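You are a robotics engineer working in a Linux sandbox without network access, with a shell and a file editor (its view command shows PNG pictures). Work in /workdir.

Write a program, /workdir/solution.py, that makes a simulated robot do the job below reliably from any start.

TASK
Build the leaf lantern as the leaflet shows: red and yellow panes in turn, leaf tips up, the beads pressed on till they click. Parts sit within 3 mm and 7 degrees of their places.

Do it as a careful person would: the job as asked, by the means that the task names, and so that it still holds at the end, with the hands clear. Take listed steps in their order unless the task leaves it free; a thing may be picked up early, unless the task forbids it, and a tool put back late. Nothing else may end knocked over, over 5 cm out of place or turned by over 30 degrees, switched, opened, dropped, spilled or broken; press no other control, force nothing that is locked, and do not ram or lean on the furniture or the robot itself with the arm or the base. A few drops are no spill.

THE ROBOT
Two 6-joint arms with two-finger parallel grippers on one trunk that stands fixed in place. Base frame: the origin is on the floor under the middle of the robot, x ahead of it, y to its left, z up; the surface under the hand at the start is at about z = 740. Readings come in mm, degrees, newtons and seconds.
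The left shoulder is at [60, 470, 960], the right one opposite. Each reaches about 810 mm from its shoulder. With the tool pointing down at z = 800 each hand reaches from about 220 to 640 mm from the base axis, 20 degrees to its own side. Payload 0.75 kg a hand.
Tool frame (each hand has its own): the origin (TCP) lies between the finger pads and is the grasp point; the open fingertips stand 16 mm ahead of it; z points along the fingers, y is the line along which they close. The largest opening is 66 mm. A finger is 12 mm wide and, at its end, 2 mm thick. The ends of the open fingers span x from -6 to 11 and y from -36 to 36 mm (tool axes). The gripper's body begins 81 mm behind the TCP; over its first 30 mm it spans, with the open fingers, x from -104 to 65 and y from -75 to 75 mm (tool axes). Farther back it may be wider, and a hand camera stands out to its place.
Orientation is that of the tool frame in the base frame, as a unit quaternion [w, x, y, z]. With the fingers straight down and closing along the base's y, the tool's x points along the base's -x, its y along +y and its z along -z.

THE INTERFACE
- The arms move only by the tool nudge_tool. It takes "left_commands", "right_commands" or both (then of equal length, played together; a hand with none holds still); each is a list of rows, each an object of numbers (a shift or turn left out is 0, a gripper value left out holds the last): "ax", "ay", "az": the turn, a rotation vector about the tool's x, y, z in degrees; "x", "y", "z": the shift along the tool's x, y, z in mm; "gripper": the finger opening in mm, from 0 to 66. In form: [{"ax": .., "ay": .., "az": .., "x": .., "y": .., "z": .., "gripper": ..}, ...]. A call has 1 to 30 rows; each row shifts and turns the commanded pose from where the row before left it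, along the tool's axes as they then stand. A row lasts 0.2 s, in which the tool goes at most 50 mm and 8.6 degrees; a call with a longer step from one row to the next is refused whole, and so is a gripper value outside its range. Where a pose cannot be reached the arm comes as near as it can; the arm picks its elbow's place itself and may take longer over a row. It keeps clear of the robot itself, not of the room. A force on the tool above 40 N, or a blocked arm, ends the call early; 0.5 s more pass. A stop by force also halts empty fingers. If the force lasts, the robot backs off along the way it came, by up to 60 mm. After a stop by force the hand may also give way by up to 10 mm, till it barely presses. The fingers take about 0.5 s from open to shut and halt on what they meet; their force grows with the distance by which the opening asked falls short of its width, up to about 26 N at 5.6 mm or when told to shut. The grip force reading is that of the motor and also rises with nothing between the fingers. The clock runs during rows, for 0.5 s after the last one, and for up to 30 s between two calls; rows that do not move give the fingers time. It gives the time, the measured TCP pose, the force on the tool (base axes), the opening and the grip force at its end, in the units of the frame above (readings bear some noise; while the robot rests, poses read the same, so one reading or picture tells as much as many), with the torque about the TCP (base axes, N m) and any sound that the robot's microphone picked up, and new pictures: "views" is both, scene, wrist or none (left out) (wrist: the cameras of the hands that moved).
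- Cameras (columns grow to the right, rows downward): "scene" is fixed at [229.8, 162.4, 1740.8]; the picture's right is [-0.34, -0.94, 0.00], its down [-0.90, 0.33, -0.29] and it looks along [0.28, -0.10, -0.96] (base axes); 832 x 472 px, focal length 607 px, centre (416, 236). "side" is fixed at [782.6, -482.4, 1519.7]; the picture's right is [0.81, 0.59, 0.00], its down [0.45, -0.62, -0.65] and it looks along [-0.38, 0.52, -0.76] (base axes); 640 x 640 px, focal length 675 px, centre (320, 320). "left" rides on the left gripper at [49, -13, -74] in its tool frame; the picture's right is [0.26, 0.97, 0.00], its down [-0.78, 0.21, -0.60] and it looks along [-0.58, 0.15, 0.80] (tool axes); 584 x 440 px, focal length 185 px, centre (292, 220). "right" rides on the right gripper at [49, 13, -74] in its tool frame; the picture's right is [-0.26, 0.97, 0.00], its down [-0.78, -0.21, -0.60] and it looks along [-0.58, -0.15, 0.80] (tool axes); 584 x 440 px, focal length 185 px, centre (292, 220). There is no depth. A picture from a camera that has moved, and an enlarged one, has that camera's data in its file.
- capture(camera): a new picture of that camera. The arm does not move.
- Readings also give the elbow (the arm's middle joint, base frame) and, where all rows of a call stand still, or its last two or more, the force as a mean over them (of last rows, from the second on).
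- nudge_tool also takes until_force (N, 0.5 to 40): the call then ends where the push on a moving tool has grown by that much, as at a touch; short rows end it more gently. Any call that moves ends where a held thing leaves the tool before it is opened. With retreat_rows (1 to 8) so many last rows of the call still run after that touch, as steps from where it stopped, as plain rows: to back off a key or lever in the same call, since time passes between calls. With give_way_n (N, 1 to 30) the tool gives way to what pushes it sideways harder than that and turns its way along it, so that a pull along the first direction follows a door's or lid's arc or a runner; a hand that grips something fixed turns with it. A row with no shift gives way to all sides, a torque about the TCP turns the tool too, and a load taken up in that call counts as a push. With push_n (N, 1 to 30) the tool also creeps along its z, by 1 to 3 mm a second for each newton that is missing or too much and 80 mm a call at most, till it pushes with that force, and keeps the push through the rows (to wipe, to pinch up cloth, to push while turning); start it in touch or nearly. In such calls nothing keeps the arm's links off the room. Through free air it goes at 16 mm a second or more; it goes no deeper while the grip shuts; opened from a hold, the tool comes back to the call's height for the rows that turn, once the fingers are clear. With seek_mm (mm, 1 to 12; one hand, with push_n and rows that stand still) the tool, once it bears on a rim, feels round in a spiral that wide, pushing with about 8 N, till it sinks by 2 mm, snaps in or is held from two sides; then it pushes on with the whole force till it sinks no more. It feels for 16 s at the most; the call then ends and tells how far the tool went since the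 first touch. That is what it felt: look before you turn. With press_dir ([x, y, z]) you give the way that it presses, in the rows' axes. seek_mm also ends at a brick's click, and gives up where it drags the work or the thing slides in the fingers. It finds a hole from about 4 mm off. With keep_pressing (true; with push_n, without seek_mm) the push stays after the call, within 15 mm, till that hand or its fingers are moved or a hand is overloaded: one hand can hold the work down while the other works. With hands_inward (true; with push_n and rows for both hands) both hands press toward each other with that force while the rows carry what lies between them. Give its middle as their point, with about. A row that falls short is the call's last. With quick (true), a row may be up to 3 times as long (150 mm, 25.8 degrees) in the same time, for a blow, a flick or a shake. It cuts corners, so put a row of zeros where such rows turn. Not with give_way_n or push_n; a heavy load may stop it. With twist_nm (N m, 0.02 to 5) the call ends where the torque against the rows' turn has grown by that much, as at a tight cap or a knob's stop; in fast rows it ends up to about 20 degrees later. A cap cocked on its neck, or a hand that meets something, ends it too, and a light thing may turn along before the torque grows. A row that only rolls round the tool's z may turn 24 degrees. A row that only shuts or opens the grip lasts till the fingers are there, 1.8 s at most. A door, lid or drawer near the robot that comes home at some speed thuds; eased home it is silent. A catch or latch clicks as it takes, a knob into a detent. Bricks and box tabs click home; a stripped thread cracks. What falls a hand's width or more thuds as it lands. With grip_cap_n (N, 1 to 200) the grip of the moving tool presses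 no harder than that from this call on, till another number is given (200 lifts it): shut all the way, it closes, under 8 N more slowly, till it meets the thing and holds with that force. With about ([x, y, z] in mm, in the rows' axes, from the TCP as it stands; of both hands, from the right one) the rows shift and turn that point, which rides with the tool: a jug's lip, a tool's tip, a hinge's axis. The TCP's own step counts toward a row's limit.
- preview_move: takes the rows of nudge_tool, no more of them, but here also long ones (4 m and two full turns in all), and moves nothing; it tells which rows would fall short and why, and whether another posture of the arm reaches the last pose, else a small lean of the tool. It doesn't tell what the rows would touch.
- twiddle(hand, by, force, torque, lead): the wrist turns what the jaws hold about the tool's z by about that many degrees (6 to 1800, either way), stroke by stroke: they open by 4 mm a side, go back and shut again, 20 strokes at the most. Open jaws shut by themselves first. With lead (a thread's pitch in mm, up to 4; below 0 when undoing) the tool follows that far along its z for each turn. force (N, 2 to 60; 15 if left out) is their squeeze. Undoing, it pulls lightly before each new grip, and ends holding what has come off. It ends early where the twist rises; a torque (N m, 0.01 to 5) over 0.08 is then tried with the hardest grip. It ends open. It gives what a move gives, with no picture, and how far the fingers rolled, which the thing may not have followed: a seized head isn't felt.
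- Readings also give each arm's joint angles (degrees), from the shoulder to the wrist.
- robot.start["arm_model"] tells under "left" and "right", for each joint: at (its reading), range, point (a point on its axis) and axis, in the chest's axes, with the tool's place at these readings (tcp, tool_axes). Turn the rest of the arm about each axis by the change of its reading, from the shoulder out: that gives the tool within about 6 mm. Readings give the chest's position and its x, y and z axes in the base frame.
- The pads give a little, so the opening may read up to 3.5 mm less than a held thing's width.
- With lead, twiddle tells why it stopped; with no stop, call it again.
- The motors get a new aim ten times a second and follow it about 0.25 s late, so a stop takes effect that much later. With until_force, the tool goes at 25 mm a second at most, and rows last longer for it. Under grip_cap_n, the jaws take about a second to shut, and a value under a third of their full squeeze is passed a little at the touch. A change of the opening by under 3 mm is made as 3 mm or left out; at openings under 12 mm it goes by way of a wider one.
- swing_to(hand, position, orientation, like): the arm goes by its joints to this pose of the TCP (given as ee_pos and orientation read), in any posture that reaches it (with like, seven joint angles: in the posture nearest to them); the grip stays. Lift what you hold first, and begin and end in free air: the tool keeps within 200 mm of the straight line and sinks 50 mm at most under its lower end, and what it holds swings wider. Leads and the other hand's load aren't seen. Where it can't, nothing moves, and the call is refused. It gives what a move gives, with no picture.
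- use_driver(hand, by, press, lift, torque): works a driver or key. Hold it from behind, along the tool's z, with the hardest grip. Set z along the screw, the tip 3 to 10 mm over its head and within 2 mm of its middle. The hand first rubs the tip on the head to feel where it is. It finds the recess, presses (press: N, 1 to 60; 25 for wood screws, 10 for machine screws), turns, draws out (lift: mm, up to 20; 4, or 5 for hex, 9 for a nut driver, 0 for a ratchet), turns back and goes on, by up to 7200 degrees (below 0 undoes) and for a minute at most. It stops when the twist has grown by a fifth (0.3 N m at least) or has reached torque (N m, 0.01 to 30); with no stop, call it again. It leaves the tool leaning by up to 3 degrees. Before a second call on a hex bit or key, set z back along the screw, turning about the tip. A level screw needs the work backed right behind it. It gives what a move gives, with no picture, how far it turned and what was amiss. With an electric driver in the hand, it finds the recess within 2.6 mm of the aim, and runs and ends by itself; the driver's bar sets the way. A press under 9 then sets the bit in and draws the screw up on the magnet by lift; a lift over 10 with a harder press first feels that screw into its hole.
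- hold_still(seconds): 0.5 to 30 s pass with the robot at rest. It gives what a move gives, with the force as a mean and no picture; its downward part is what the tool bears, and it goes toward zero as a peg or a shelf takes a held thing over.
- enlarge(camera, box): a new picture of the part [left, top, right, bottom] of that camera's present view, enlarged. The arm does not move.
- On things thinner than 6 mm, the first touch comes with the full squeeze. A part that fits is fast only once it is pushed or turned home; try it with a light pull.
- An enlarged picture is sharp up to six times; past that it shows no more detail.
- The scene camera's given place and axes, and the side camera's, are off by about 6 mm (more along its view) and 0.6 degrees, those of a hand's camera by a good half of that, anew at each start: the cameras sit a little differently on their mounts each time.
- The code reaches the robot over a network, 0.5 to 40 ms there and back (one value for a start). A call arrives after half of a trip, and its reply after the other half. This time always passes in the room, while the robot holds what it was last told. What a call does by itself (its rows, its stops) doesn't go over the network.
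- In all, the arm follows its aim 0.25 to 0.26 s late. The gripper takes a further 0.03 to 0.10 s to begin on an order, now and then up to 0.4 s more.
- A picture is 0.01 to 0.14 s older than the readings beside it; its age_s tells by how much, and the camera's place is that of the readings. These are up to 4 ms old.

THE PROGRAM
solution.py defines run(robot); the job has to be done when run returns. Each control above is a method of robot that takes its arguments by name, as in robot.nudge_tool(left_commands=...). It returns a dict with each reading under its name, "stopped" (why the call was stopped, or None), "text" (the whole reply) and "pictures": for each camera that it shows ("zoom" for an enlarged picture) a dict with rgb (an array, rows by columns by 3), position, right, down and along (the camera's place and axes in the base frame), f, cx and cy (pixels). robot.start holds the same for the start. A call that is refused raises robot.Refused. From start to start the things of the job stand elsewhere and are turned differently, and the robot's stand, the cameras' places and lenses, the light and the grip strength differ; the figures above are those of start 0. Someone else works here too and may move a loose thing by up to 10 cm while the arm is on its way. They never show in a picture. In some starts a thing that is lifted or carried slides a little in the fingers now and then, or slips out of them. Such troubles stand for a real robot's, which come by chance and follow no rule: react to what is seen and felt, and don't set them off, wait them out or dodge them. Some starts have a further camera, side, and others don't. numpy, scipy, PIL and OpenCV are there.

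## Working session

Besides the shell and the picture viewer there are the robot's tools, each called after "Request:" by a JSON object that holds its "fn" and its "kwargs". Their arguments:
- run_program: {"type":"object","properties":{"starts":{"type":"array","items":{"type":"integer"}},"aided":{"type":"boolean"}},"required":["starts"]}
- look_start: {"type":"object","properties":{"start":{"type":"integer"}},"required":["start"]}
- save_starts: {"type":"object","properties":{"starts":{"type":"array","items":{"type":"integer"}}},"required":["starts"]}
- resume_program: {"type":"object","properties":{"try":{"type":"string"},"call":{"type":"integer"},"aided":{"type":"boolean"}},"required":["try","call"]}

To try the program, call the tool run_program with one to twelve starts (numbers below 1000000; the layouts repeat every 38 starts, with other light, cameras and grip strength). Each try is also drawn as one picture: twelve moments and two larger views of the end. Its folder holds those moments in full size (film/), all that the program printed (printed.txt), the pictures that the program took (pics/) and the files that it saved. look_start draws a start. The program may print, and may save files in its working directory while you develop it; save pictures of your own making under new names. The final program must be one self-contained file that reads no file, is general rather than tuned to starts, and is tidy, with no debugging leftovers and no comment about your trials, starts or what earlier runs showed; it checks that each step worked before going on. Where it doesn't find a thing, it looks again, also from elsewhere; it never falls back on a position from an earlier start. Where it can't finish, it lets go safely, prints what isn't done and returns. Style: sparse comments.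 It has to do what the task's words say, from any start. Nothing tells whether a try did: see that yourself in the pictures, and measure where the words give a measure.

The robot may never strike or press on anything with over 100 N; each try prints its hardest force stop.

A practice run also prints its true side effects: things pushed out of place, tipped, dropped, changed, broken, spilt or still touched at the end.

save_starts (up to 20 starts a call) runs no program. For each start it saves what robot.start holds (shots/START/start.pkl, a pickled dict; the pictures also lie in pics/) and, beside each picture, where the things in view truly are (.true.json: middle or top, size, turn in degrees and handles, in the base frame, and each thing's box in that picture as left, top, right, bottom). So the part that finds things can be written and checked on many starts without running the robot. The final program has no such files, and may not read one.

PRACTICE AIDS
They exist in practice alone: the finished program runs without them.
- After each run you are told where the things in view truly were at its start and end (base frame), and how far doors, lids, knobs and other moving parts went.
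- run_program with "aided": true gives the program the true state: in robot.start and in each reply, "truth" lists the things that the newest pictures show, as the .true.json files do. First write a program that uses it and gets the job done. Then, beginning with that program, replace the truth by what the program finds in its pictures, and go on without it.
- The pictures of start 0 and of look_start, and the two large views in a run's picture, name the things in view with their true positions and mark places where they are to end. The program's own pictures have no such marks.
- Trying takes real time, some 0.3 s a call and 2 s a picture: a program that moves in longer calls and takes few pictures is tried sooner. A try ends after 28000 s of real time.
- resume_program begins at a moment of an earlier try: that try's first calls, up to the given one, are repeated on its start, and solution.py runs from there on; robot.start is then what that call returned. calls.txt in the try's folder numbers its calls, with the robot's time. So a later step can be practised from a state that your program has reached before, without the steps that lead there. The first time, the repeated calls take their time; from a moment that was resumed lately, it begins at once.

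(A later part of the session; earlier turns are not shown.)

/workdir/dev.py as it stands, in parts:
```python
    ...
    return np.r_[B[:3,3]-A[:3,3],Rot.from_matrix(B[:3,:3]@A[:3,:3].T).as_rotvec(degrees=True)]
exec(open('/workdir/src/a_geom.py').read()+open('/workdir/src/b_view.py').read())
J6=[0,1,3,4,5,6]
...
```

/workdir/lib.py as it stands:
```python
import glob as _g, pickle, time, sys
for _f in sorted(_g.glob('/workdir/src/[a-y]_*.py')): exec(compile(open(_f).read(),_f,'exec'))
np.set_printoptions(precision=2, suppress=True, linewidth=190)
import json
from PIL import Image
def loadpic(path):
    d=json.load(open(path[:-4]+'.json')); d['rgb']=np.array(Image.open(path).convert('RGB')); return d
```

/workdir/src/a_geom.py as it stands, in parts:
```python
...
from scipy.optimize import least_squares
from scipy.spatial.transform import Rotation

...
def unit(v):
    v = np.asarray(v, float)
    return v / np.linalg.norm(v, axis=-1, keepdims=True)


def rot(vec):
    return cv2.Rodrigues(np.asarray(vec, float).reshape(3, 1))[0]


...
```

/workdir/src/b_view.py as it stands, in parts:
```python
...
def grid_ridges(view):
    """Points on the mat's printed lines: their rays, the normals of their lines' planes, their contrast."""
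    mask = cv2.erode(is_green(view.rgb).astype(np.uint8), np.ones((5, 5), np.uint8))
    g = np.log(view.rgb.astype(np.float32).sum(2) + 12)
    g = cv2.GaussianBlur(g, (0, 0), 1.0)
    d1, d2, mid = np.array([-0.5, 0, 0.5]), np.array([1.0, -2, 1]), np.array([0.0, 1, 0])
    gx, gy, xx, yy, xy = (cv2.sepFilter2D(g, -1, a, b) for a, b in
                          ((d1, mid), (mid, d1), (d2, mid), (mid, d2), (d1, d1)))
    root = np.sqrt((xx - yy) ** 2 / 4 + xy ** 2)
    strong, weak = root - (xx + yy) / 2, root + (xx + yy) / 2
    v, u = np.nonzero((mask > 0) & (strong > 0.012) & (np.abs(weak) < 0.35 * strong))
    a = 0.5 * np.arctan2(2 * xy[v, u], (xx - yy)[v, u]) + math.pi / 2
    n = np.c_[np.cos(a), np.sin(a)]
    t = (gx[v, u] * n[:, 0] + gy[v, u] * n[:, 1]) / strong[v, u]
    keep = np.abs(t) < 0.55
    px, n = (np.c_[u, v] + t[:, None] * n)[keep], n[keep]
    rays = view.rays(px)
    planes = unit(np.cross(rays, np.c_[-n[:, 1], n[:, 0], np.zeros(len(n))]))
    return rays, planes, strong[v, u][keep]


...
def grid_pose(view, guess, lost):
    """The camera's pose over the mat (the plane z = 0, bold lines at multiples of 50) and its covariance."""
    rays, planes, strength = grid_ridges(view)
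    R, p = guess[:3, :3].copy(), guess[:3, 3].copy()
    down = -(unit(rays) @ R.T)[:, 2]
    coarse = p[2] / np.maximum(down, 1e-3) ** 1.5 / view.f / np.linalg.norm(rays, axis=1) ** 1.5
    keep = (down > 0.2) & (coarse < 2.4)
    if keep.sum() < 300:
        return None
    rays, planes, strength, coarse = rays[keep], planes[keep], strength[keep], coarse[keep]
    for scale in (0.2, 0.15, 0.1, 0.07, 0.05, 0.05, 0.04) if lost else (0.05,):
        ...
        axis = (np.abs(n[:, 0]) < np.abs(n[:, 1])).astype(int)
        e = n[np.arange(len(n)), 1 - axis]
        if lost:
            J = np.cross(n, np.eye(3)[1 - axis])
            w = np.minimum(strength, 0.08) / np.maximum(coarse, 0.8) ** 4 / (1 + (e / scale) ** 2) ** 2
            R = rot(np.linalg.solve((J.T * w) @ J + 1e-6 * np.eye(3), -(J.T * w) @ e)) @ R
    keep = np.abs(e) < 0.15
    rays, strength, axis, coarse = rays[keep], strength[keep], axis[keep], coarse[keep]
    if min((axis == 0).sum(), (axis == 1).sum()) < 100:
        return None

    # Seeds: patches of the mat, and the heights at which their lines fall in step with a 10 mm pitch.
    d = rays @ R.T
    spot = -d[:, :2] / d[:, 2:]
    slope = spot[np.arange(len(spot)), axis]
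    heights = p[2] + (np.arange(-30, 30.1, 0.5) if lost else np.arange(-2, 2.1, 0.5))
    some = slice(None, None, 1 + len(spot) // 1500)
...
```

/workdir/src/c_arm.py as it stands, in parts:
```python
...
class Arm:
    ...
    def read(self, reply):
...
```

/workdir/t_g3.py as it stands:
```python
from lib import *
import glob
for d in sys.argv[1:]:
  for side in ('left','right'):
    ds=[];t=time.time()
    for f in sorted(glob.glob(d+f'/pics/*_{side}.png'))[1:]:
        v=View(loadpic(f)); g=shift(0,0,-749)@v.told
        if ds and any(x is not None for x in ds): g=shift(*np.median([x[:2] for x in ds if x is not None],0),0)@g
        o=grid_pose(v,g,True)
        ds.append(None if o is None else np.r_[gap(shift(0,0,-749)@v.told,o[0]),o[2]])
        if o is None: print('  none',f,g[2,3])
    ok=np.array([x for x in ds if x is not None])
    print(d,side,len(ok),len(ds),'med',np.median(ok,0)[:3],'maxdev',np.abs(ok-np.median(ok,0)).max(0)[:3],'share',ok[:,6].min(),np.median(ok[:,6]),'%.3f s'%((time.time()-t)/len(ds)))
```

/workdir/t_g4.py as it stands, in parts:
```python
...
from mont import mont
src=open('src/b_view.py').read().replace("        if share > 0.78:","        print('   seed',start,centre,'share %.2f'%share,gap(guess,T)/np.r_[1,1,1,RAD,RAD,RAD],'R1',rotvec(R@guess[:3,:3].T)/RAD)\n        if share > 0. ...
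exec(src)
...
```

View /workdir/pics/m.png

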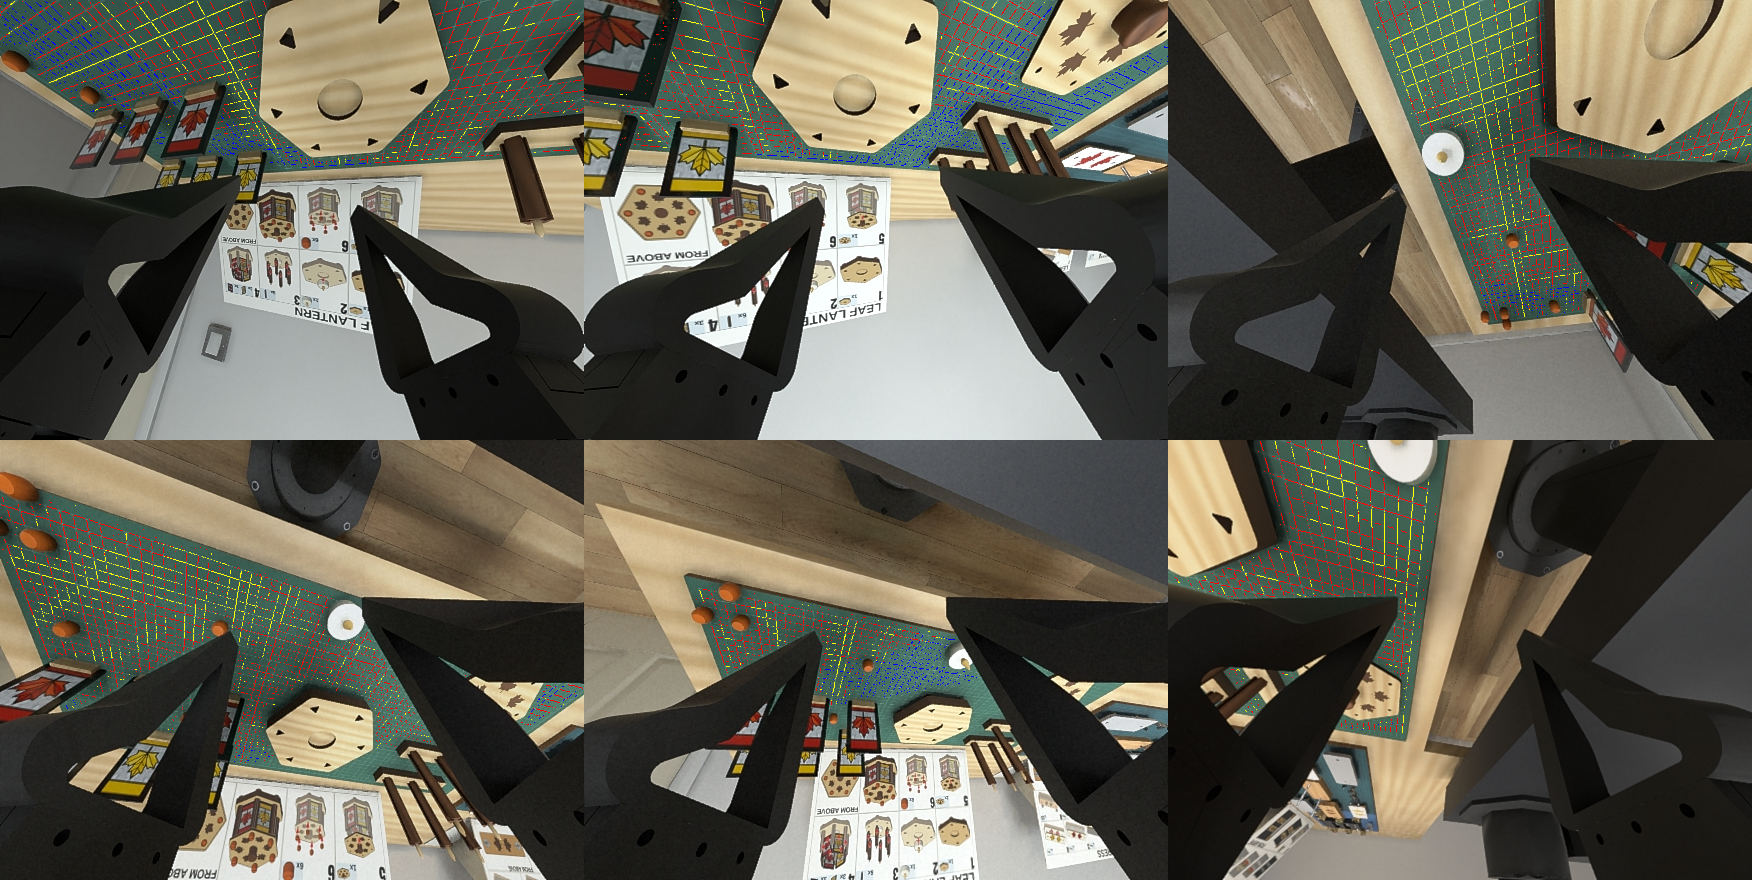

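```bash
cd /workdir; python3 - <<'EOF'
s=open('src/b_view.py').read()
s=s.replace('''    px, n = (np.c_[u, v] + t[:, None] * n)[keep], n[keep]
    rays = view.rays(px)
    planes = unit(np.cross(rays, np.c_[-n[:, 1], n[:, 0], np.zeros(len(n))]))
    return rays, planes, strong[v, u][keep]
''','''    return (np.c_[u, v] + t[:, None] * n)[keep], a[keep] + math.pi / 2, strong[v, u][keep]


def line_planes(view, px, angle):
    """Normals of the planes through the camera and lines of the picture."""
    return unit(np.cross(view.rays(px), np.c_[np.cos(angle), np.sin(angle), np.zeros(len(px))]))


def grid_turn(view, px, angle, R):
    """The camera's orientation from long straight runs of the grid's lines."""
    some = slice(None, None, 1 + len(px) // 500)
    at, along = px[some].copy(), angle[some].copy()
    near = cKDTree(px).query(at, min(len(px), 300))[1]
    for length, width in ((5, 1.2), (9, 0.9), (15, 0.7), (25, 0.6), (40, 0.5)):
        cos, sin = np.cos(along)[:, None], np.sin(along)[:, None]
        dx, dy = np.moveaxis(px[near] - at[:, None], -1, 0)
        s, t = dx * cos + dy * sin, dy * cos - dx * sin
        w = (np.abs(s) < length) * np.exp(-0.5 * (t / width) ** 2) * (np.abs(np.sin(angle[near] - along[:, None])) < 0.3)
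        count = w.sum(1) + 1e-6
        s0, t0 = (w * s).sum(1) / count, (w * t).sum(1) / count
        spread = (w * (s - s0[:, None]) ** 2).sum(1) + 1
        slope = (w * (s - s0[:, None]) * t).sum(1) / spread
        at += (t0 - slope * s0)[:, None] * np.c_[-sin, cos]
        along += np.arctan(slope)
    planes = line_planes(view, at, along)
    for scale in (0.15, 0.1, 0.06, 0.04, 0.02, 0.015, 0.01, 0.01):
        n = planes @ R.T
        axis = (np.abs(n[:, 0]) > np.abs(n[:, 1])).astype(int)
        e, J = n[np.arange(len(n)), axis], np.cross(n, np.eye(3)[axis])
        w = spread * (count > 12) / (1 + (e / scale) ** 2) ** 2
        R = rot(np.linalg.solve((J.T * w) @ J + np.eye(3), -(J.T * w) @ e)) @ R
    return R
''').replace("their rays, the normals of their lines' planes, their contrast","their places, directions and contrasts")
i=s.index("    rays, planes, strength = grid_ridges(view)"); j=s.index("    if min((axis == 0).sum()")
s=s[:i]+'''    px, angle, strength = grid_ridges(view)
    if len(px) < 300:
        return None
    R, p = guess[:3, :3], guess[:3, 3]
    if lost:
        R = grid_turn(view, px, angle, R)
    rays, n = view.rays(px), np.abs(line_planes(view, px, angle) @ R.T)
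    down = -(unit(rays) @ R.T)[:, 2]
    coarse = p[2] / np.maximum(down, 1e-3) ** 1.5 / view.f / np.linalg.norm(rays, axis=1) ** 1.5
    keep = (down > 0.2) & (coarse < 2.4) & (n[:, :2].min(1) < 0.2)
    rays, strength, coarse, axis = rays[keep], strength[keep], coarse[keep], (n[keep, 0] < n[keep, 1]).astype(int)
'''+s[j:]
open('src/b_view.py','w').write(s)
s=open('src/a_geom.py').read().replace("from scipy.spatial.transform","from scipy.spatial import cKDTree\nfrom scipy.spatial.transform")
open('src/a_geom.py','w').write(s)
EOF
python3 t_g3.py runs/007_start9 runs/004_*
```

```text
runs/007_start9 left 17 17 med [-10.94  11.68   2.22] maxdev [5.9  8.   4.85] share 0.8843129913889929 0.9253897550111359 0.099 s
runs/007_start9 right 4 4 med [-16.04  13.89  -2.56] maxdev [3.24 1.7  1.57] share 0.8848292295472597 0.9196293770096206 0.085 s
  none runs/004_start1/pics/015_left.png 218.10000000000002
  none runs/004_start1/pics/091_left.png 207.0
runs/004_start1 left 20 22 med [-4.33 18.46 -4.42] maxdev [ 6.75 10.33  4.08] share 0.8385093167701864 0.9365586799196669 0.092 s
runs/004_start1 right 22 22 med [-9.03  4.16 -6.12] maxdev [7.92 5.25 2.42] share 0.7813211845102506 0.8832449445762651 0.094 s
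runs/004_start12 left 22 22 med [-7.87  9.54  2.05] maxdev [6.39 5.49 2.02] share 0.8384201077199281 0.9182025748058886 0.098 s
runs/004_start12 right 22 22 med [-11.03  11.23   2.26] maxdev [1.68 3.56 2.51] share 0.8279914529914529 0.8877850885077722 0.095 s
  none runs/004_start3/pics/092_left.png 187.89999999999998
runs/004_start3 left 21 22 med [-12.29   9.15  -4.24] maxdev [2.68 4.93 1.36] share 0.8546637744034707 0.9196744515215853 0.100 s
runs/004_start3 right 22 22 med [-4.79  4.14  9.  ] maxdev [3.8  3.91 3.18] share 0.8060046189376443 0.9186188466093717 0.099 s
runs/004_start9 left 22 22 med [-8.97  9.62  2.04] maxdev [ 6.51 10.84  2.72] share 0.7948943661971831 0.9365614932493913 0.094 s
runs/004_start9 right 22 22 med [-14.41  12.9   -2.65] maxdev [ 6.55 10.44  1.97] share 0.8279016580903373 0.8972778633795583 0.094 s
```

```bash
cd /workdir && ls && cat src/a_geom.py src/b_view.py
```

```text
__pycache__
dev.py
lib.py
mont.py
pics
plot.py
runs
shots
solution.py
src
start0
summ.py
t_fit.py
t_fr.py
t_g2.py
t_g3.py
t_g4.py
t_grid.py
t_rect.py
import itertools
import math

import cv2
import numpy as np
from scipy import ndimage
from scipy.optimize import least_squares
from scipy.spatial import cKDTree
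from scipy.spatial.transform import Rotation

cv2.setNumThreads(1)
RAD = math.pi / 180
EX, EY, EZ = np.eye(3)


# ---------------------------------------------------------------- geometry

def unit(v):
    v = np.asarray(v, float)
    return v / np.linalg.norm(v, axis=-1, keepdims=True)


def rot(vec):
    return cv2.Rodrigues(np.asarray(vec, float).reshape(3, 1))[0]


def rotvec(R):
    return Rotation.from_matrix(R[:3, :3]).as_rotvec()


def frame(R=None, p=(0, 0, 0)):
    T = np.eye(4)
    if R is not None:
        T[:3, :3] = R
    T[:3, 3] = p
    return T


def shift(x=0.0, y=0.0, z=0.0):
    return frame(None, (x, y, z))


def turn(axis, degrees):
    return frame(rot(np.asarray(axis, float) * degrees * RAD))


def raised(T, dz):
    return shift(z=dz) @ T


def inv(T):
    R = T[:3, :3].T
    return frame(R, -R @ T[:3, 3])


def apply(T, pts):
    return np.asarray(pts, float) @ T[:3, :3].T + T[:3, 3]


def nudged(T, d):
    """T shifted by d[:3] and turned by d[3:] about its own origin, in outer axes."""
    return frame(rot(d[3:]) @ T[:3, :3], T[:3, 3] + d[:3])


def gap(A, B):
    """The d for which nudged(A, d) is B."""
    return np.r_[B[:3, 3] - A[:3, 3], rotvec(B[:3, :3] @ A[:3, :3].T)]


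def heading(T):
    return math.degrees(math.atan2(T[1, 0], T[0, 0]))


def lean(T):
    return math.degrees(math.acos(min(1.0, max(-1.0, T[2, 2]))))


def wrap(a, period=360.0):
    return (a + period / 2) % period - period / 2


def upright(p, yaw=0.0):
    return shift(*p) @ turn(EZ, yaw)


def ring(radius, z=0.0, n=6, phase=0.0):
    a = (phase + np.arange(n) * 360.0 / n) * RAD
    return np.c_[radius * np.cos(a), radius * np.sin(a), np.full(n, float(z))]


# ---------------------------------------------------------------- pictures

class View:
    """A picture with its camera's pose T (x right, y down, z along the view)."""

    def __init__(self, pic, T=None):
        self.rgb = np.asarray(pic["rgb"])
        self.f, self.c = float(pic["f"]), np.array([pic["cx"], pic["cy"]], float) - 0.5
        u, _, vt = np.linalg.svd(np.c_[pic["right"], pic["down"], pic["along"]])
        self.told = frame(u @ vt, pic["position"])
        self.T = self.told if T is None else T
        self.size = np.array(self.rgb.shape[1::-1])

    def project(self, pts):
        p = (np.asarray(pts, float) - self.T[:3, 3]) @ self.T[:3, :3]
        return self.f * p[..., :2] / np.maximum(p[..., 2:], 1e-3) + self.c

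    def rays(self, px):
        px = np.asarray(px, float)
        return np.concatenate([(px - self.c) / self.f, np.ones(px.shape[:-1] + (1,))], -1)

    def on_level(self, px, z):
        d = self.rays(px) @ self.T[:3, :3].T
        return self.T[:3, 3] + d * ((z - self.T[2, 3]) / d[..., 2:])

    def inside(self, px, margin=2):
        return np.all((px >= margin) & (px <= self.size - 1 - margin), -1)


def is_green(rgb):
    r, g, b = cv2.split(cv2.GaussianBlur(rgb, (0, 0), 1.2).astype(np.float32) + 2)
    return (g > 1.16 * r) & (g > 0.98 * b) & (g < 1.6 * b) & (g > 22)


def grid_ridges(view):
    """Points on the mat's printed lines: their places, directions and contrasts."""
    mask = cv2.erode(is_green(view.rgb).astype(np.uint8), np.ones((5, 5), np.uint8))
    g = np.log(view.rgb.astype(np.float32).sum(2) + 12)
    g = cv2.GaussianBlur(g, (0, 0), 1.0)
    d1, d2, mid = np.array([-0.5, 0, 0.5]), np.array([1.0, -2, 1]), np.array([0.0, 1, 0])
    gx, gy, xx, yy, xy = (cv2.sepFilter2D(g, -1, a, b) for a, b in
                          ((d1, mid), (mid, d1), (d2, mid), (mid, d2), (d1, d1)))
    root = np.sqrt((xx - yy) ** 2 / 4 + xy ** 2)
    strong, weak = root - (xx + yy) / 2, root + (xx + yy) / 2
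    v, u = np.nonzero((mask > 0) & (strong > 0.012) & (np.abs(weak) < 0.35 * strong))
    a = 0.5 * np.arctan2(2 * xy[v, u], (xx - yy)[v, u]) + math.pi / 2
    n = np.c_[np.cos(a), np.sin(a)]
    t = (gx[v, u] * n[:, 0] + gy[v, u] * n[:, 1]) / strong[v, u]
    keep = np.abs(t) < 0.55
    return (np.c_[u, v] + t[:, None] * n)[keep], a[keep] + math.pi / 2, strong[v, u][keep]


def line_planes(view, px, angle):
    """Normals of the planes through the camera and lines of the picture."""
    return unit(np.cross(view.rays(px), np.c_[np.cos(angle), np.sin(angle), np.zeros(len(px))]))


def grid_turn(view, px, angle, R):
    """The camera's orientation from long straight runs of the grid's lines."""
    some = slice(None, None, 1 + len(px) // 500)
    at, along = px[some].copy(), angle[some].copy()
    near = cKDTree(px).query(at, min(len(px), 300))[1]
    for length, width in ((5, 1.2), (9, 0.9), (15, 0.7), (25, 0.6), (40, 0.5)):
        cos, sin = np.cos(along)[:, None], np.sin(along)[:, None]
        dx, dy = np.moveaxis(px[near] - at[:, None], -1, 0)
        s, t = dx * cos + dy * sin, dy * cos - dx * sin
        w = (np.abs(s) < length) * np.exp(-0.5 * (t / width) ** 2) * (np.abs(np.sin(angle[near] - along[:, None])) < 0.3)
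        count = w.sum(1) + 1e-6
        s0, t0 = (w * s).sum(1) / count, (w * t).sum(1) / count
        spread = (w * (s - s0[:, None]) ** 2).sum(1) + 1
        slope = (w * (s - s0[:, None]) * t).sum(1) / spread
        at += (t0 - slope * s0)[:, None] * np.c_[-sin, cos]
        along += np.arctan(slope)
    planes = line_planes(view, at, along)
    for scale in (0.15, 0.1, 0.06, 0.04, 0.02, 0.015, 0.01, 0.01):
        n = planes @ R.T
        axis = (np.abs(n[:, 0]) > np.abs(n[:, 1])).astype(int)
        e, J = n[np.arange(len(n)), axis], np.cross(n, np.eye(3)[axis])
        w = spread * (count > 12) / (1 + (e / scale) ** 2) ** 2
        R = rot(np.linalg.solve((J.T * w) @ J + np.eye(3), -(J.T * w) @ e)) @ R
    return R


def fit_grid(view, rays, strength, axis, R, p, centre, stages):
    """Fit the camera to the nearest grid lines, first round centre and then ever wider."""
    rows, R0 = np.arange(len(rays)), R
    for reach, scale in stages:
        d = rays @ R.T
        hit = d * (-p[2] / d[:, 2:])
        at = (hit + p)[rows, axis]
        e = wrap(at, 10)
        grad = np.eye(3)[axis] - np.outer(d[rows, axis] / d[:, 2], EZ)
        J = np.c_[grad, np.cross(hit, grad)]
        coarse = np.linalg.norm(grad, axis=1) * (hit @ R[:, 2]) / view.f
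        w = np.minimum(strength, 0.06) / 0.06 * (coarse < 2.0) / coarse ** 2
        w *= np.exp(-0.5 * np.sum(((hit + p)[:, :2] - centre) ** 2, 1) / reach ** 2)
        w /= (1 + (e / (scale * np.maximum(coarse, 0.8))) ** 2) ** 2
        hold = np.r_[1e-3, 1e-3, 1e-3, [3 / RAD ** 2] * 3]
        H = (J.T * w) @ J + np.diag(hold)
        step = np.linalg.solve(H, -(J.T * w) @ e - hold * np.r_[0, 0, 0, rotvec(R @ R0.T)])
        p, R = p + step[:3], rot(step[3:]) @ R
    sharp = coarse < 2.0
    fits = sharp & (np.abs(e) < 0.6 * np.maximum(coarse, 0.7))
    share = min(fits[axis == k].sum() / (sharp[axis == k].sum() + 15) for k in (0, 1))
    return share, frame(R, p), np.linalg.inv(H), fits, at, coarse


def grid_pose(view, guess, lost):
    """The camera's pose over the mat (the plane z = 0, bold lines at multiples of 50) and its covariance."""
    px, angle, strength = grid_ridges(view)
    if len(px) < 300:
        return None
    R, p = guess[:3, :3], guess[:3, 3]
    if lost:
        R = grid_turn(view, px, angle, R)
    rays, n = view.rays(px), np.abs(line_planes(view, px, angle) @ R.T)
    down = -(unit(rays) @ R.T)[:, 2]
    coarse = p[2] / np.maximum(down, 1e-3) ** 1.5 / view.f / np.linalg.norm(rays, axis=1) ** 1.5
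    keep = (down > 0.2) & (coarse < 2.4) & (n[:, :2].min(1) < 0.2)
    rays, strength, coarse, axis = rays[keep], strength[keep], coarse[keep], (n[keep, 0] < n[keep, 1]).astype(int)
    if min((axis == 0).sum(), (axis == 1).sum()) < 100:
        return None

    # Seeds: patches of the mat, and the heights at which their lines fall in step with a 10 mm pitch.
    d = rays @ R.T
    spot = -d[:, :2] / d[:, 2:]
    slope = spot[np.arange(len(spot)), axis]
    heights = p[2] + (np.arange(-30, 30.1, 0.5) if lost else np.arange(-2, 2.1, 0.5))
    some = slice(None, None, 1 + len(spot) // 1500)
    waves = np.exp(2j * math.pi / 10 * np.outer(heights, slope[some]))
    seeds = []
    for centre in spot[np.argsort(coarse)[:len(spot) * 2 // 3:len(spot) // 18]]:
        near = np.exp(-0.5 * np.sum((spot[some] - centre) ** 2, 1) * (p[2] / (35 if lost else 80)) ** 2)
        sums = np.stack([waves @ (near * (axis[some] == k)) for k in (0, 1)], 1)
        best = np.argmax(np.abs(sums).prod(1))
        at = p[:2] + wrap(-np.angle(sums[best]) * 10 / (2 * math.pi) - p[:2], 10)
        seeds.append((np.abs(sums[best]).prod(), np.r_[at, heights[best]], at + centre * heights[best]))
    stages = [(30, 1.5), (40, 1.2), (55, 1), (75, 1), (100, 1), (150, .8), (300, .6), (900, .4), (900, .4), (900, .3)]
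    for _, start, centre in sorted(seeds, key=lambda s: -s[0])[:7:2]:
        share, T, cov, fits, at, coarse = fit_grid(view, rays, strength, axis, R, start, centre, stages[0 if lost else 4:])
        if share > 0.78:
            break
    else:
        return None
    for k in (0, 1):
        pitch = 10
        if lost:
            m = fits & (axis == k)
            line, level = np.round(at[m] / 10).astype(int) % 5, strength[m] * coarse[m]
            T[k, 3] -= 10 * np.argmax([np.median(level[line == i]) if (line == i).sum() > 8 else 0 for i in range(5)])
            pitch = 50
        T[k, 3] = guess[k, 3] + wrap(T[k, 3] - guess[k, 3], pitch)
    return T, cov, share
```

```bash
cd /workdir && cat src/c_arm.py lib.py solution.py mont.py
```

```text
# ---------------------------------------------------------------- arms

JOINTS = [0, 1, 3, 4, 5, 6]
SURFACE = 745.0


class Trouble(Exception):
    """A step that did not work as meant."""


def angle_about(axis, a, b):
    return math.atan2(axis @ np.cross(a, b), a @ b - (a @ axis) * (b @ axis))


class Chain:
    """An arm's kinematics as its motors see it, in the base frame."""

    def __init__(self, model, chest):
        self.axes = unit(np.array(model["axis"])[JOINTS])
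        self.points = np.array(model["point"])[JOINTS] + chest
        self.limits = np.array(model["range"])[JOINTS] * RAD
        u, _, vt = np.linalg.svd(np.array(model["tool_axes"]).T)
        self.home = frame(u @ vt, np.array(model["tcp"]) + chest)
        self.home, self.axes, self.points = self.links(-np.array(model["at"])[JOINTS] * RAD)
        self.shoulder, self.elbow, self.wrist = self.points[[1, 2, 4]]
        self.wrist_in_tool = apply(inv(self.home), self.wrist)

    def links(self, q):
        """The tool's pose, and each joint's axis and point."""
        R, p = np.eye(3), np.zeros(3)
        axes, points = np.empty((6, 3)), np.empty((6, 3))
        for i in range(6):
            axes[i], points[i] = R @ self.axes[i], R @ self.points[i] + p
            R = R @ rot(self.axes[i] * q[i])
            p = points[i] - R @ self.points[i]
        return frame(R, p) @ self.home, axes, points

    def fk(self, q):
        return self.links(q)[0]

    def jacobian(self, q):
        T, axes, points = self.links(q)
        return T, np.r_[np.cross(axes, T[:3, 3] - points).T, axes.T]

    def ik(self, T):
        """Joint angles with the elbow up and the wrist bent down; None out of reach."""
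        a = self.axes
        goal = apply(T, self.wrist_in_tool) - self.shoulder
        upper, fore = self.elbow - self.shoulder, self.wrist - self.elbow
        cos = (goal @ goal - upper @ upper - fore @ fore) / (2 * math.sqrt((upper @ upper) * (fore @ fore)))
        if abs(cos) > 1:
            return None
        q = np.zeros(6)
        q[0] = angle_about(a[0], np.cross(a[1], EZ), goal)
        q[2] = math.acos(cos) - angle_about(a[2], upper, fore)
        q[1] = angle_about(a[1], upper + rot(a[2] * q[2]) @ fore, rot(-a[0] * q[0]) @ goal)
        rest = (rot(a[0] * q[0]) @ rot(a[1] * (q[1] + q[2]))).T @ T[:3, :3] @ self.home[:3, :3].T
        aim = rest @ a[5]
        q[4] = math.acos(np.clip(aim @ a[5], -1, 1))
        q[3] = angle_about(a[3], rot(a[4] * q[4]) @ a[5], aim)
        q[5] = angle_about(a[5], a[4], (rot(a[3] * q[3]) @ rot(a[4] * q[4])).T @ rest @ a[4])
        return q


class Calibration:
    """Kalman filter from motor angles to the true pose over the mat.

    State: joint offsets 0:6, sag 6:12, stand 12:18, camera mount 18:24, link lengths 24:26, and joint
    offsets that hold only near the last picture 26:32.
    """

    LOCAL = 0.09 * RAD

    def __init__(self, chain, mount):
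        self.chain, self.mount = chain, mount
        self.x = np.zeros(32)
        self.x[14] = -SURFACE
        spread = np.r_[np.array([1, 1, 1, 3, 3, 3]) * RAD, np.array([0, .1, .15, .5, .5, 0]) * RAD,
                       15, 15, 8, np.array([.1, .1, 1]) * RAD, 3, 3, 3, [.35 * RAD] * 3, 1, 1, [self.LOCAL] * 6]
        self.P = np.diag(spread ** 2)
        self.seen_at = np.zeros(6)

    def nearness(self, q):
        return math.exp(-np.linalg.norm(q - self.seen_at) / (25 * RAD))

    def load(self, q):
        T, axes, points = self.chain.links(q)
        centres = [(points[1] + points[2]) / 2, (points[2] + points[4]) / 2, points[4], apply(T, (-10, 0, -110))]
        carried = np.array([[0, 0, 0, 0], [1.5, 1, .5, 1], [0, 1, .5, 1], [0, 0, 0, 1], [0, 0, 0, 1], [0, 0, 0, 0]])
        lever = carried @ np.array(centres) - carried.sum(1)[:, None] * points
        return 0.00981 * (axes[:, 1] * lever[:, 0] - axes[:, 0] * lever[:, 1])

    def offsets(self, q):
        return self.x[:6] + self.x[6:12] * self.load(q) + self.x[26:] * self.nearness(q)

    def stand(self):
        return frame(rot(self.x[15:18]), self.x[12:15])

    def stretch(self, points):
        return unit(points[[2, 4]] - points[[1, 2]])

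    def tool(self, q):
        T, _, points = self.chain.links(q + self.offsets(q))
        T[:3, 3] += self.x[24:26] @ self.stretch(points)
        return self.stand() @ T

    def lens(self):
        return nudged(self.mount, self.x[18:24])

    def joints(self, T):
        T = inv(self.stand()) @ T
        true = self.chain.ik(T)
        if true is None:
            return None
        true = self.chain.ik(shift(*-self.x[24:26] @ self.stretch(self.chain.links(true)[2])) @ T)
        if true is None:
            return None
        return true - self.offsets(true - self.offsets(true - self.x[:6]))

    def expect(self, q):
        """The camera's pose at q, its derivative by the state, and its covariance."""
        fade = np.r_[np.ones(26), [self.nearness(q)] * 6]
        self.x *= fade
        self.P = self.P * np.outer(fade, fade) + np.diag((1 - fade ** 2) * self.LOCAL ** 2)
        self.seen_at = q.copy()
        tool, stand = self.tool(q), self.stand()
        T = tool @ self.lens()
        _, axes, points = self.chain.links(q + self.offsets(q))
        axes, points = axes @ stand[:3, :3].T, apply(stand, points)
        J = np.r_[np.cross(axes, T[:3, 3] - points).T, axes.T]
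        H = np.zeros((6, 32))
        H[:, :6], H[:, 6:12], H[:, 26:] = J, J * self.load(q), J
        H[:, 12:18] = np.eye(6)
        H[:3, 15:18] = np.cross(np.eye(3), T[:3, 3] - stand[:3, 3]).T
        H[:3, 18:21] = H[3:, 21:24] = tool[:3, :3]
        H[:3, 24:26] = self.stretch(points).T
        return T, H, H @ self.P @ H.T + np.diag([.15 ** 2] * 3 + [(.05 * RAD) ** 2] * 3)

    def learn(self, q, seen, cov, gate=60):
        for _ in range(3):
            T, H, S = self.expect(q)
            e, S = gap(T, seen), S + cov
            if _ == 0:
                before, self.surprise = self.x.copy(), e @ np.linalg.solve(S, e)
                if self.surprise > gate:
                    return False
            K = np.linalg.solve(S, H @ self.P).T
            self.x = before + K @ (e + H @ (self.x - before))
        self.P = self.P - K @ H @ self.P
        self.P = (self.P + self.P.T) / 2
        return True


class Arm:
    """One arm. Poses are true poses over the mat; commands allow for each joint's dead band."""

    def __init__(self, robot, side):
        self.robot, self.side = robot, side
        self.chain = Chain(robot.start["arm_model"][side], np.array(robot.start["chest position"]))
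        self.read(robot.start)
        self.cal = Calibration(self.chain, inv(self.chain.fk(self.q)) @ View(robot.start["pictures"][side]).told)
        self.lead = np.zeros(6)
        self.opening = 66.0
        self.locks = 0

    def read(self, reply):
        self.reply = reply
        w, x, y, z = reply[self.side + "_orientation"]
        told = frame(Rotation.from_quat([x, y, z, w]).as_matrix(), reply[self.side + "_ee_pos"])
        angles = np.array(reply[self.side + "_joint angles"])[JOINTS] * RAD
        T, J = self.chain.jacobian(angles)
        w = 1 / np.r_[[0.06] * 3, [0.04 * RAD] * 3]
        A = np.r_[J * w[:, None], np.eye(6) / (0.04 * RAD)]
        self.q = angles + np.linalg.lstsq(A, np.r_[gap(T, told) * w, np.zeros(6)], rcond=None)[0]
        self.width = reply[self.side + "_gripper_width"]
        self.force = np.array(reply.get(self.side + "_mean force", reply[self.side + "_contact_force"]))

    @property
    def pose(self):
        return self.cal.tool(self.q)

    def edge(self, q, way):
        """How far the command has to lead each joint for it to move that way."""
        reach = min(abs(self.cal.load(q)[1]) / 13, 1.2)
        middle = np.array([0, -0.15 - 0.45 * reach, 0.1, 0, -0.05, 0])
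        half = np.array([0.14, 0.6 + 0.5 * reach, 0.3, 0.12, 0.24, 0.14])
        return (middle + way * half) * RAD

    def send(self, commands, rest=0, grip=None, free=True, **options):
        """Play joint commands, one a row."""
        start, command = self.q, self.q + self.lead
        T, rows = self.chain.fk(command), []
        for goal in commands:
            d = gap(T, self.chain.fk(goal))
            n = int(max(np.linalg.norm(d[:3]) / 48, np.linalg.norm(d[3:]) / (8.3 * RAD))) + 1
            for _ in range(n):
                step = np.r_[d[:3] @ T[:3, :3], d[3:] @ T[:3, :3] / RAD] / n
                rows.append(dict(zip(("x", "y", "z", "ax", "ay", "az"), map(float, step))))
                T = nudged(T, d / n)
            command = goal
        rows += [{} for _ in range(rest)]
        if grip is not None:
            rows[0]["gripper"] = self.opening = float(grip)
        self.heard = ""
        for i in range(0, len(rows), 30):
            self.read(self.robot.nudge_tool(**{self.side + "_commands": rows[i:i + 30]}, **options))
            self.heard += self.reply["text"]
            if self.reply["stopped"]:
                self.lead = self.edge(self.q, 0)
                return False
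        self.lead = command - self.q
        if free:
            low, high = self.edge(self.q, -1), self.edge(self.q, 1)
            moved = np.abs(self.q - start) > 0.2 * RAD
            self.lead = np.where(moved, np.clip(self.lead, low, high), np.clip(self.lead, low - RAD, high + RAD))
        return True

    def follow(self, path, **options):
        """Go through joint angles, leading each joint by its dead band."""
        commands, anchor, lead = [], self.q.copy(), self.lead.copy()
        for q in path:
            moves = np.abs(q - anchor) > 0.04 * RAD
            lead = np.where(moves, self.edge(q, np.sign(q - anchor)), lead)
            anchor = np.where(moves, q, anchor)
            commands.append(anchor + lead)
        done = self.send(commands, **options)
        if done and options.get("free", True) and len(path) > 1:
            driven = np.abs(path[-1] - path[max(0, len(path) - 4)]) > 0.5 * RAD
            self.lead = np.where(driven, lead, self.lead)
        return done

    def reachable(self, T, bend=24):
        q = self.cal.joints(T)
        if q is None or q[2] < bend * RAD or q[4] < 10 * RAD:
            return None
        room = np.minimum(q - self.chain.limits[:, 0], self.chain.limits[:, 1] - q)
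        return q if room.min() > 4 * RAD else None

    def fractions(self, rows):
        n = int(rows * 1.25 + 1.5)
        speed = np.minimum(1, np.minimum(np.arange(n) + 1, n - np.arange(n) - 0.5) / max(1, min(3, n / 3)))
        return np.cumsum(speed) / speed.sum()

    def line(self, T, step=30, **options):
        """Straight to a pose."""
        A = self.pose
        d = gap(A, T)
        rows = max(np.linalg.norm(d[:3]) / step, np.linalg.norm(d[3:]) / (6 * RAD))
        path = [self.cal.joints(nudged(A, d * s)) for s in self.fractions(rows)]
        if any(q is None for q in path) or np.abs(np.diff([self.q] + path, axis=0)).max() > 40 * RAD:
            raise Trouble("no straight way for the %s arm" % self.side)
        return self.follow(path, **options)

    def swing(self, q, **options):
        """By the joints to these angles."""
        d = gap(self.chain.fk(self.q), self.chain.fk(q))
        rows = max(np.linalg.norm(d[:3]) / 36, np.linalg.norm(d[3:]) / (7 * RAD), np.abs(q - self.q).max() / (8 * RAD))
        return self.follow([self.q + (q - self.q) * s for s in self.fractions(rows)], **options)

    def settle(self, T, tip=(0, 0, 0), tol=(0.5, 2.0, 0.6), tries=5):
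        """Bring the tool's point tip to where pose T has it; tol is level and upright mm, and degrees."""
        weight = 1 / np.r_[tol[0], tol[0], tol[1], [tol[2] * RAD] * 3]
        at = shift(*tip)
        for n in range(tries + 1):
            now = self.pose @ at
            e = gap(now, T @ at)
            off = max(np.linalg.norm(e[:2]) / tol[0], abs(e[2]) / tol[1], np.linalg.norm(e[3:]) / (tol[2] * RAD))
            if off < 1 or n == tries:
                return off
            _, axes, points = self.chain.links(self.q + self.cal.offsets(self.q))
            J = np.r_[np.cross(axes, apply(inv(self.cal.stand()), now[:3, 3]) - points).T, axes.T] * weight[:, None]
            best = None
            for used in itertools.product((0, 1), repeat=6):
                used = np.array(used, bool)
                dq = np.zeros(6)
                A = J[:, used]
                dq[used] = np.linalg.solve(A.T @ A + np.eye(used.sum()) / (6 * RAD) ** 2, A.T @ (e * weight))
                slip = np.abs(self.edge(self.q, np.sign(dq)) - self.lead) if False else 0
                cost = np.sum((J @ dq - e * weight) ** 2) + np.sum(used * np.sum((J * 0.05 * RAD) ** 2, 0)) + 0.01 * used.sum()
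                if best is None or cost < best[0]:
                    best = cost, dq
            self.follow([self.q + best[1]], rest=1)

    def grip(self, opening, **options):
        self.send([], rest=2, grip=opening, free=False, **options)
        return self.width

    def look(self):
        """A picture from the hand, which also trues the arm against the mat's grid."""
        view = View(self.robot.capture(camera=self.side)["pictures"][self.side])
        guess, _, S = self.cal.expect(self.q)
        found = grid_pose(view, guess, 1.0 if np.sqrt(np.diag(S)[:3]).max() > 2.0 else 0.25)
        view.locked = found is not None and found[3][0] > 0.8 * found[3][1] and self.cal.learn(self.q, found[0], 4 * found[1])
        self.locks += view.locked
        view.found, view.guess = found, guess
        view.T = self.cal.expect(self.q)[0]
        return view

    def zoom(self, view, pts, margin=8):
        """An enlarged picture of these points, from where view was taken."""
        px = view.project(pts)
        low, high = np.maximum(px.min(0) - margin, 0), np.minimum(px.max(0) + margin, view.size)
        box = [int(low[0]), int(low[1]), int(high[0]) + 1, int(high[1]) + 1]
        return View(self.robot.enlarge(camera=self.side, box=box)["pictures"]["zoom"], view.T)


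def pointing(p, yaw=0.0, tilt=0.0):
    """The tool at p, fingers down, then tilted so that they point toward the heading yaw."""
    return upright(p, yaw) @ frame(np.diag([-1.0, 1, -1])) @ turn(EY, -tilt)
import glob as _g, pickle, time, sys
for _f in sorted(_g.glob('/workdir/src/[a-y]_*.py')): exec(compile(open(_f).read(),_f,'exec'))
np.set_printoptions(precision=2, suppress=True, linewidth=190)
import json
from PIL import Image
def loadpic(path):
    d=json.load(open(path[:-4]+'.json')); d['rgb']=np.array(Image.open(path).convert('RGB')); return d
import sys; sys.path.insert(0,'/workdir')
from lib import *
def run(robot):
    out=open('log.txt','w')
    def P(*a): print(*a,file=out,flush=True)
    L,R=Arm(robot,'left'),Arm(robot,'right'); views=[]
    def look(a,name=''):
        v=a.look(); P(a.side,name,'lock',v.locked, None if v.found is None else (gap(v.guess,v.found[0])/np.r_[1,1,1,RAD,RAD,RAD],v.found[2:],round(a.cal.surprise,1) if hasattr(a.cal,'surprise') else 0)); v.q=a.q; v.side=a.side; v.name=name; v.tool=a.pose; views.append(v); return v
    def zoom(a,v,pts,name):
        z=a.zoom(v,pts); z.name=name; z.side=a.side; views.append(z)
    def go(a,T,s=True,name=''):
        a.swing(a.reachable(T))
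        if s:
            es=[gap(a.pose,T)/np.r_[1,1,1,RAD,RAD,RAD]]
            for i in range(4):
                if a.settle(T,tol=(0.3,1.0,0.3),tries=0)<1: break
                a.settle(T,tol=(0.3,1.0,0.3),tries=1); es.append(gap(a.pose,T)/np.r_[1,1,1,RAD,RAD,RAD])
            P('   ',*es)
        return look(a,name)
    box=lambda c,s:np.array(list(itertools.product(*[(c[i]-s[i],c[i]+s[i]) for i in range(3)])))
    for a,o,sg in ((L,R,1),(R,L,-1)):
        o.swing(o.reachable(pointing([300,-sg*430,250],-sg*-40)))
        for p,yaw,tilt in [((340,60,170),0,0),((340,100,150),-70,0),((340,100,150),70,0),((380,40,160),0,35),((330,40,160),0,-20),((330,0,130),30,10)]:
            go(a,pointing([p[0],40+sg*(p[1]-40),p[2]],-sg*30+yaw*sg,tilt))
        P(a.cal.x[:12]/RAD,a.cal.x[12:15],a.cal.x[18:21],np.sqrt(np.diag(a.cal.P))[[12,13,14,18,19,20]],a.cal.x[24:26])
        W=lambda x,y,z:apply(a.cal.stand(),[x,y,z])
        if a is L:
            for yaw in (0,-60,60):
                v=go(a,pointing(W(432,40,815),yaw),name='base'); zoom(a,v,box(W(432,40,778),(85,85,1)),'base')
                for h in ring(62,0,6,30)[[2,3]]: zoom(a,v,box(W(432+h[0],40+h[1],778),(10,10,1)),'hole')
            go(a,pointing(W(432,40,900)),False)
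            for yaw,tilt,dx in ((0,0,0),(0,-30,0),(-90,0,0),(-180,0,0),(60,0,0)):
                T=pointing(W(442+dx,210,895),yaw,tilt)
                if a.reachable(T) is None: P('no',yaw); continue
                v=go(a,T,name='post'); zoom(a,v,box(W(442,210,850),(14,14,20)),'posttop'); zoom(a,v,box(W(442,210,810),(14,14,60)),'post')
            v=go(a,pointing(W(442+49,210-13,905)),name='post'); zoom(a,v,box(W(442,210,850),(14,14,20)),'posttop')
            go(a,pointing(W(380,100,920)),False)
        else:
            for yaw,tilt in ((0,0),(90,0),(45,0)):
                v=go(a,pointing(W(413,-105,875),yaw,tilt),name='pane'); zoom(a,v,box(W(413,-105,793),(8,32,48)),'pane')
            v=go(a,pointing(W(300,-105,875),0,0),False)
            v=go(a,pointing(W(350,-105,800),0,20),name='pane'); zoom(a,v,box(W(413,-105,793),(8,32,48)),'pane'); zoom(a,v,box(W(413,-105,755),(8,32,10)),'stand')
            v=go(a,pointing(W(300,-105,875),0,0),False)
    pickle.dump([v.__dict__ for v in views],open('views.pkl','wb'))
import sys
from PIL import Image
def mont(files,out,cols=3,w=584,h=440):
    im=Image.new('RGB',(w*cols,h*((len(files)+cols-1)//cols)))
    for i,f in enumerate(files):
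        a=(Image.open(f) if isinstance(f,str) else Image.fromarray(f)).convert('RGB'); s=min(w/a.width,h/a.height)
        im.paste(a.resize((int(a.width*s),int(a.height*s)),Image.LANCZOS),((i%cols)*w,(i//cols)*h))
    im.save(out)
if __name__=='__main__':
    mont(sys.argv[2:],'pics/m.png',int(sys.argv[1]))
```

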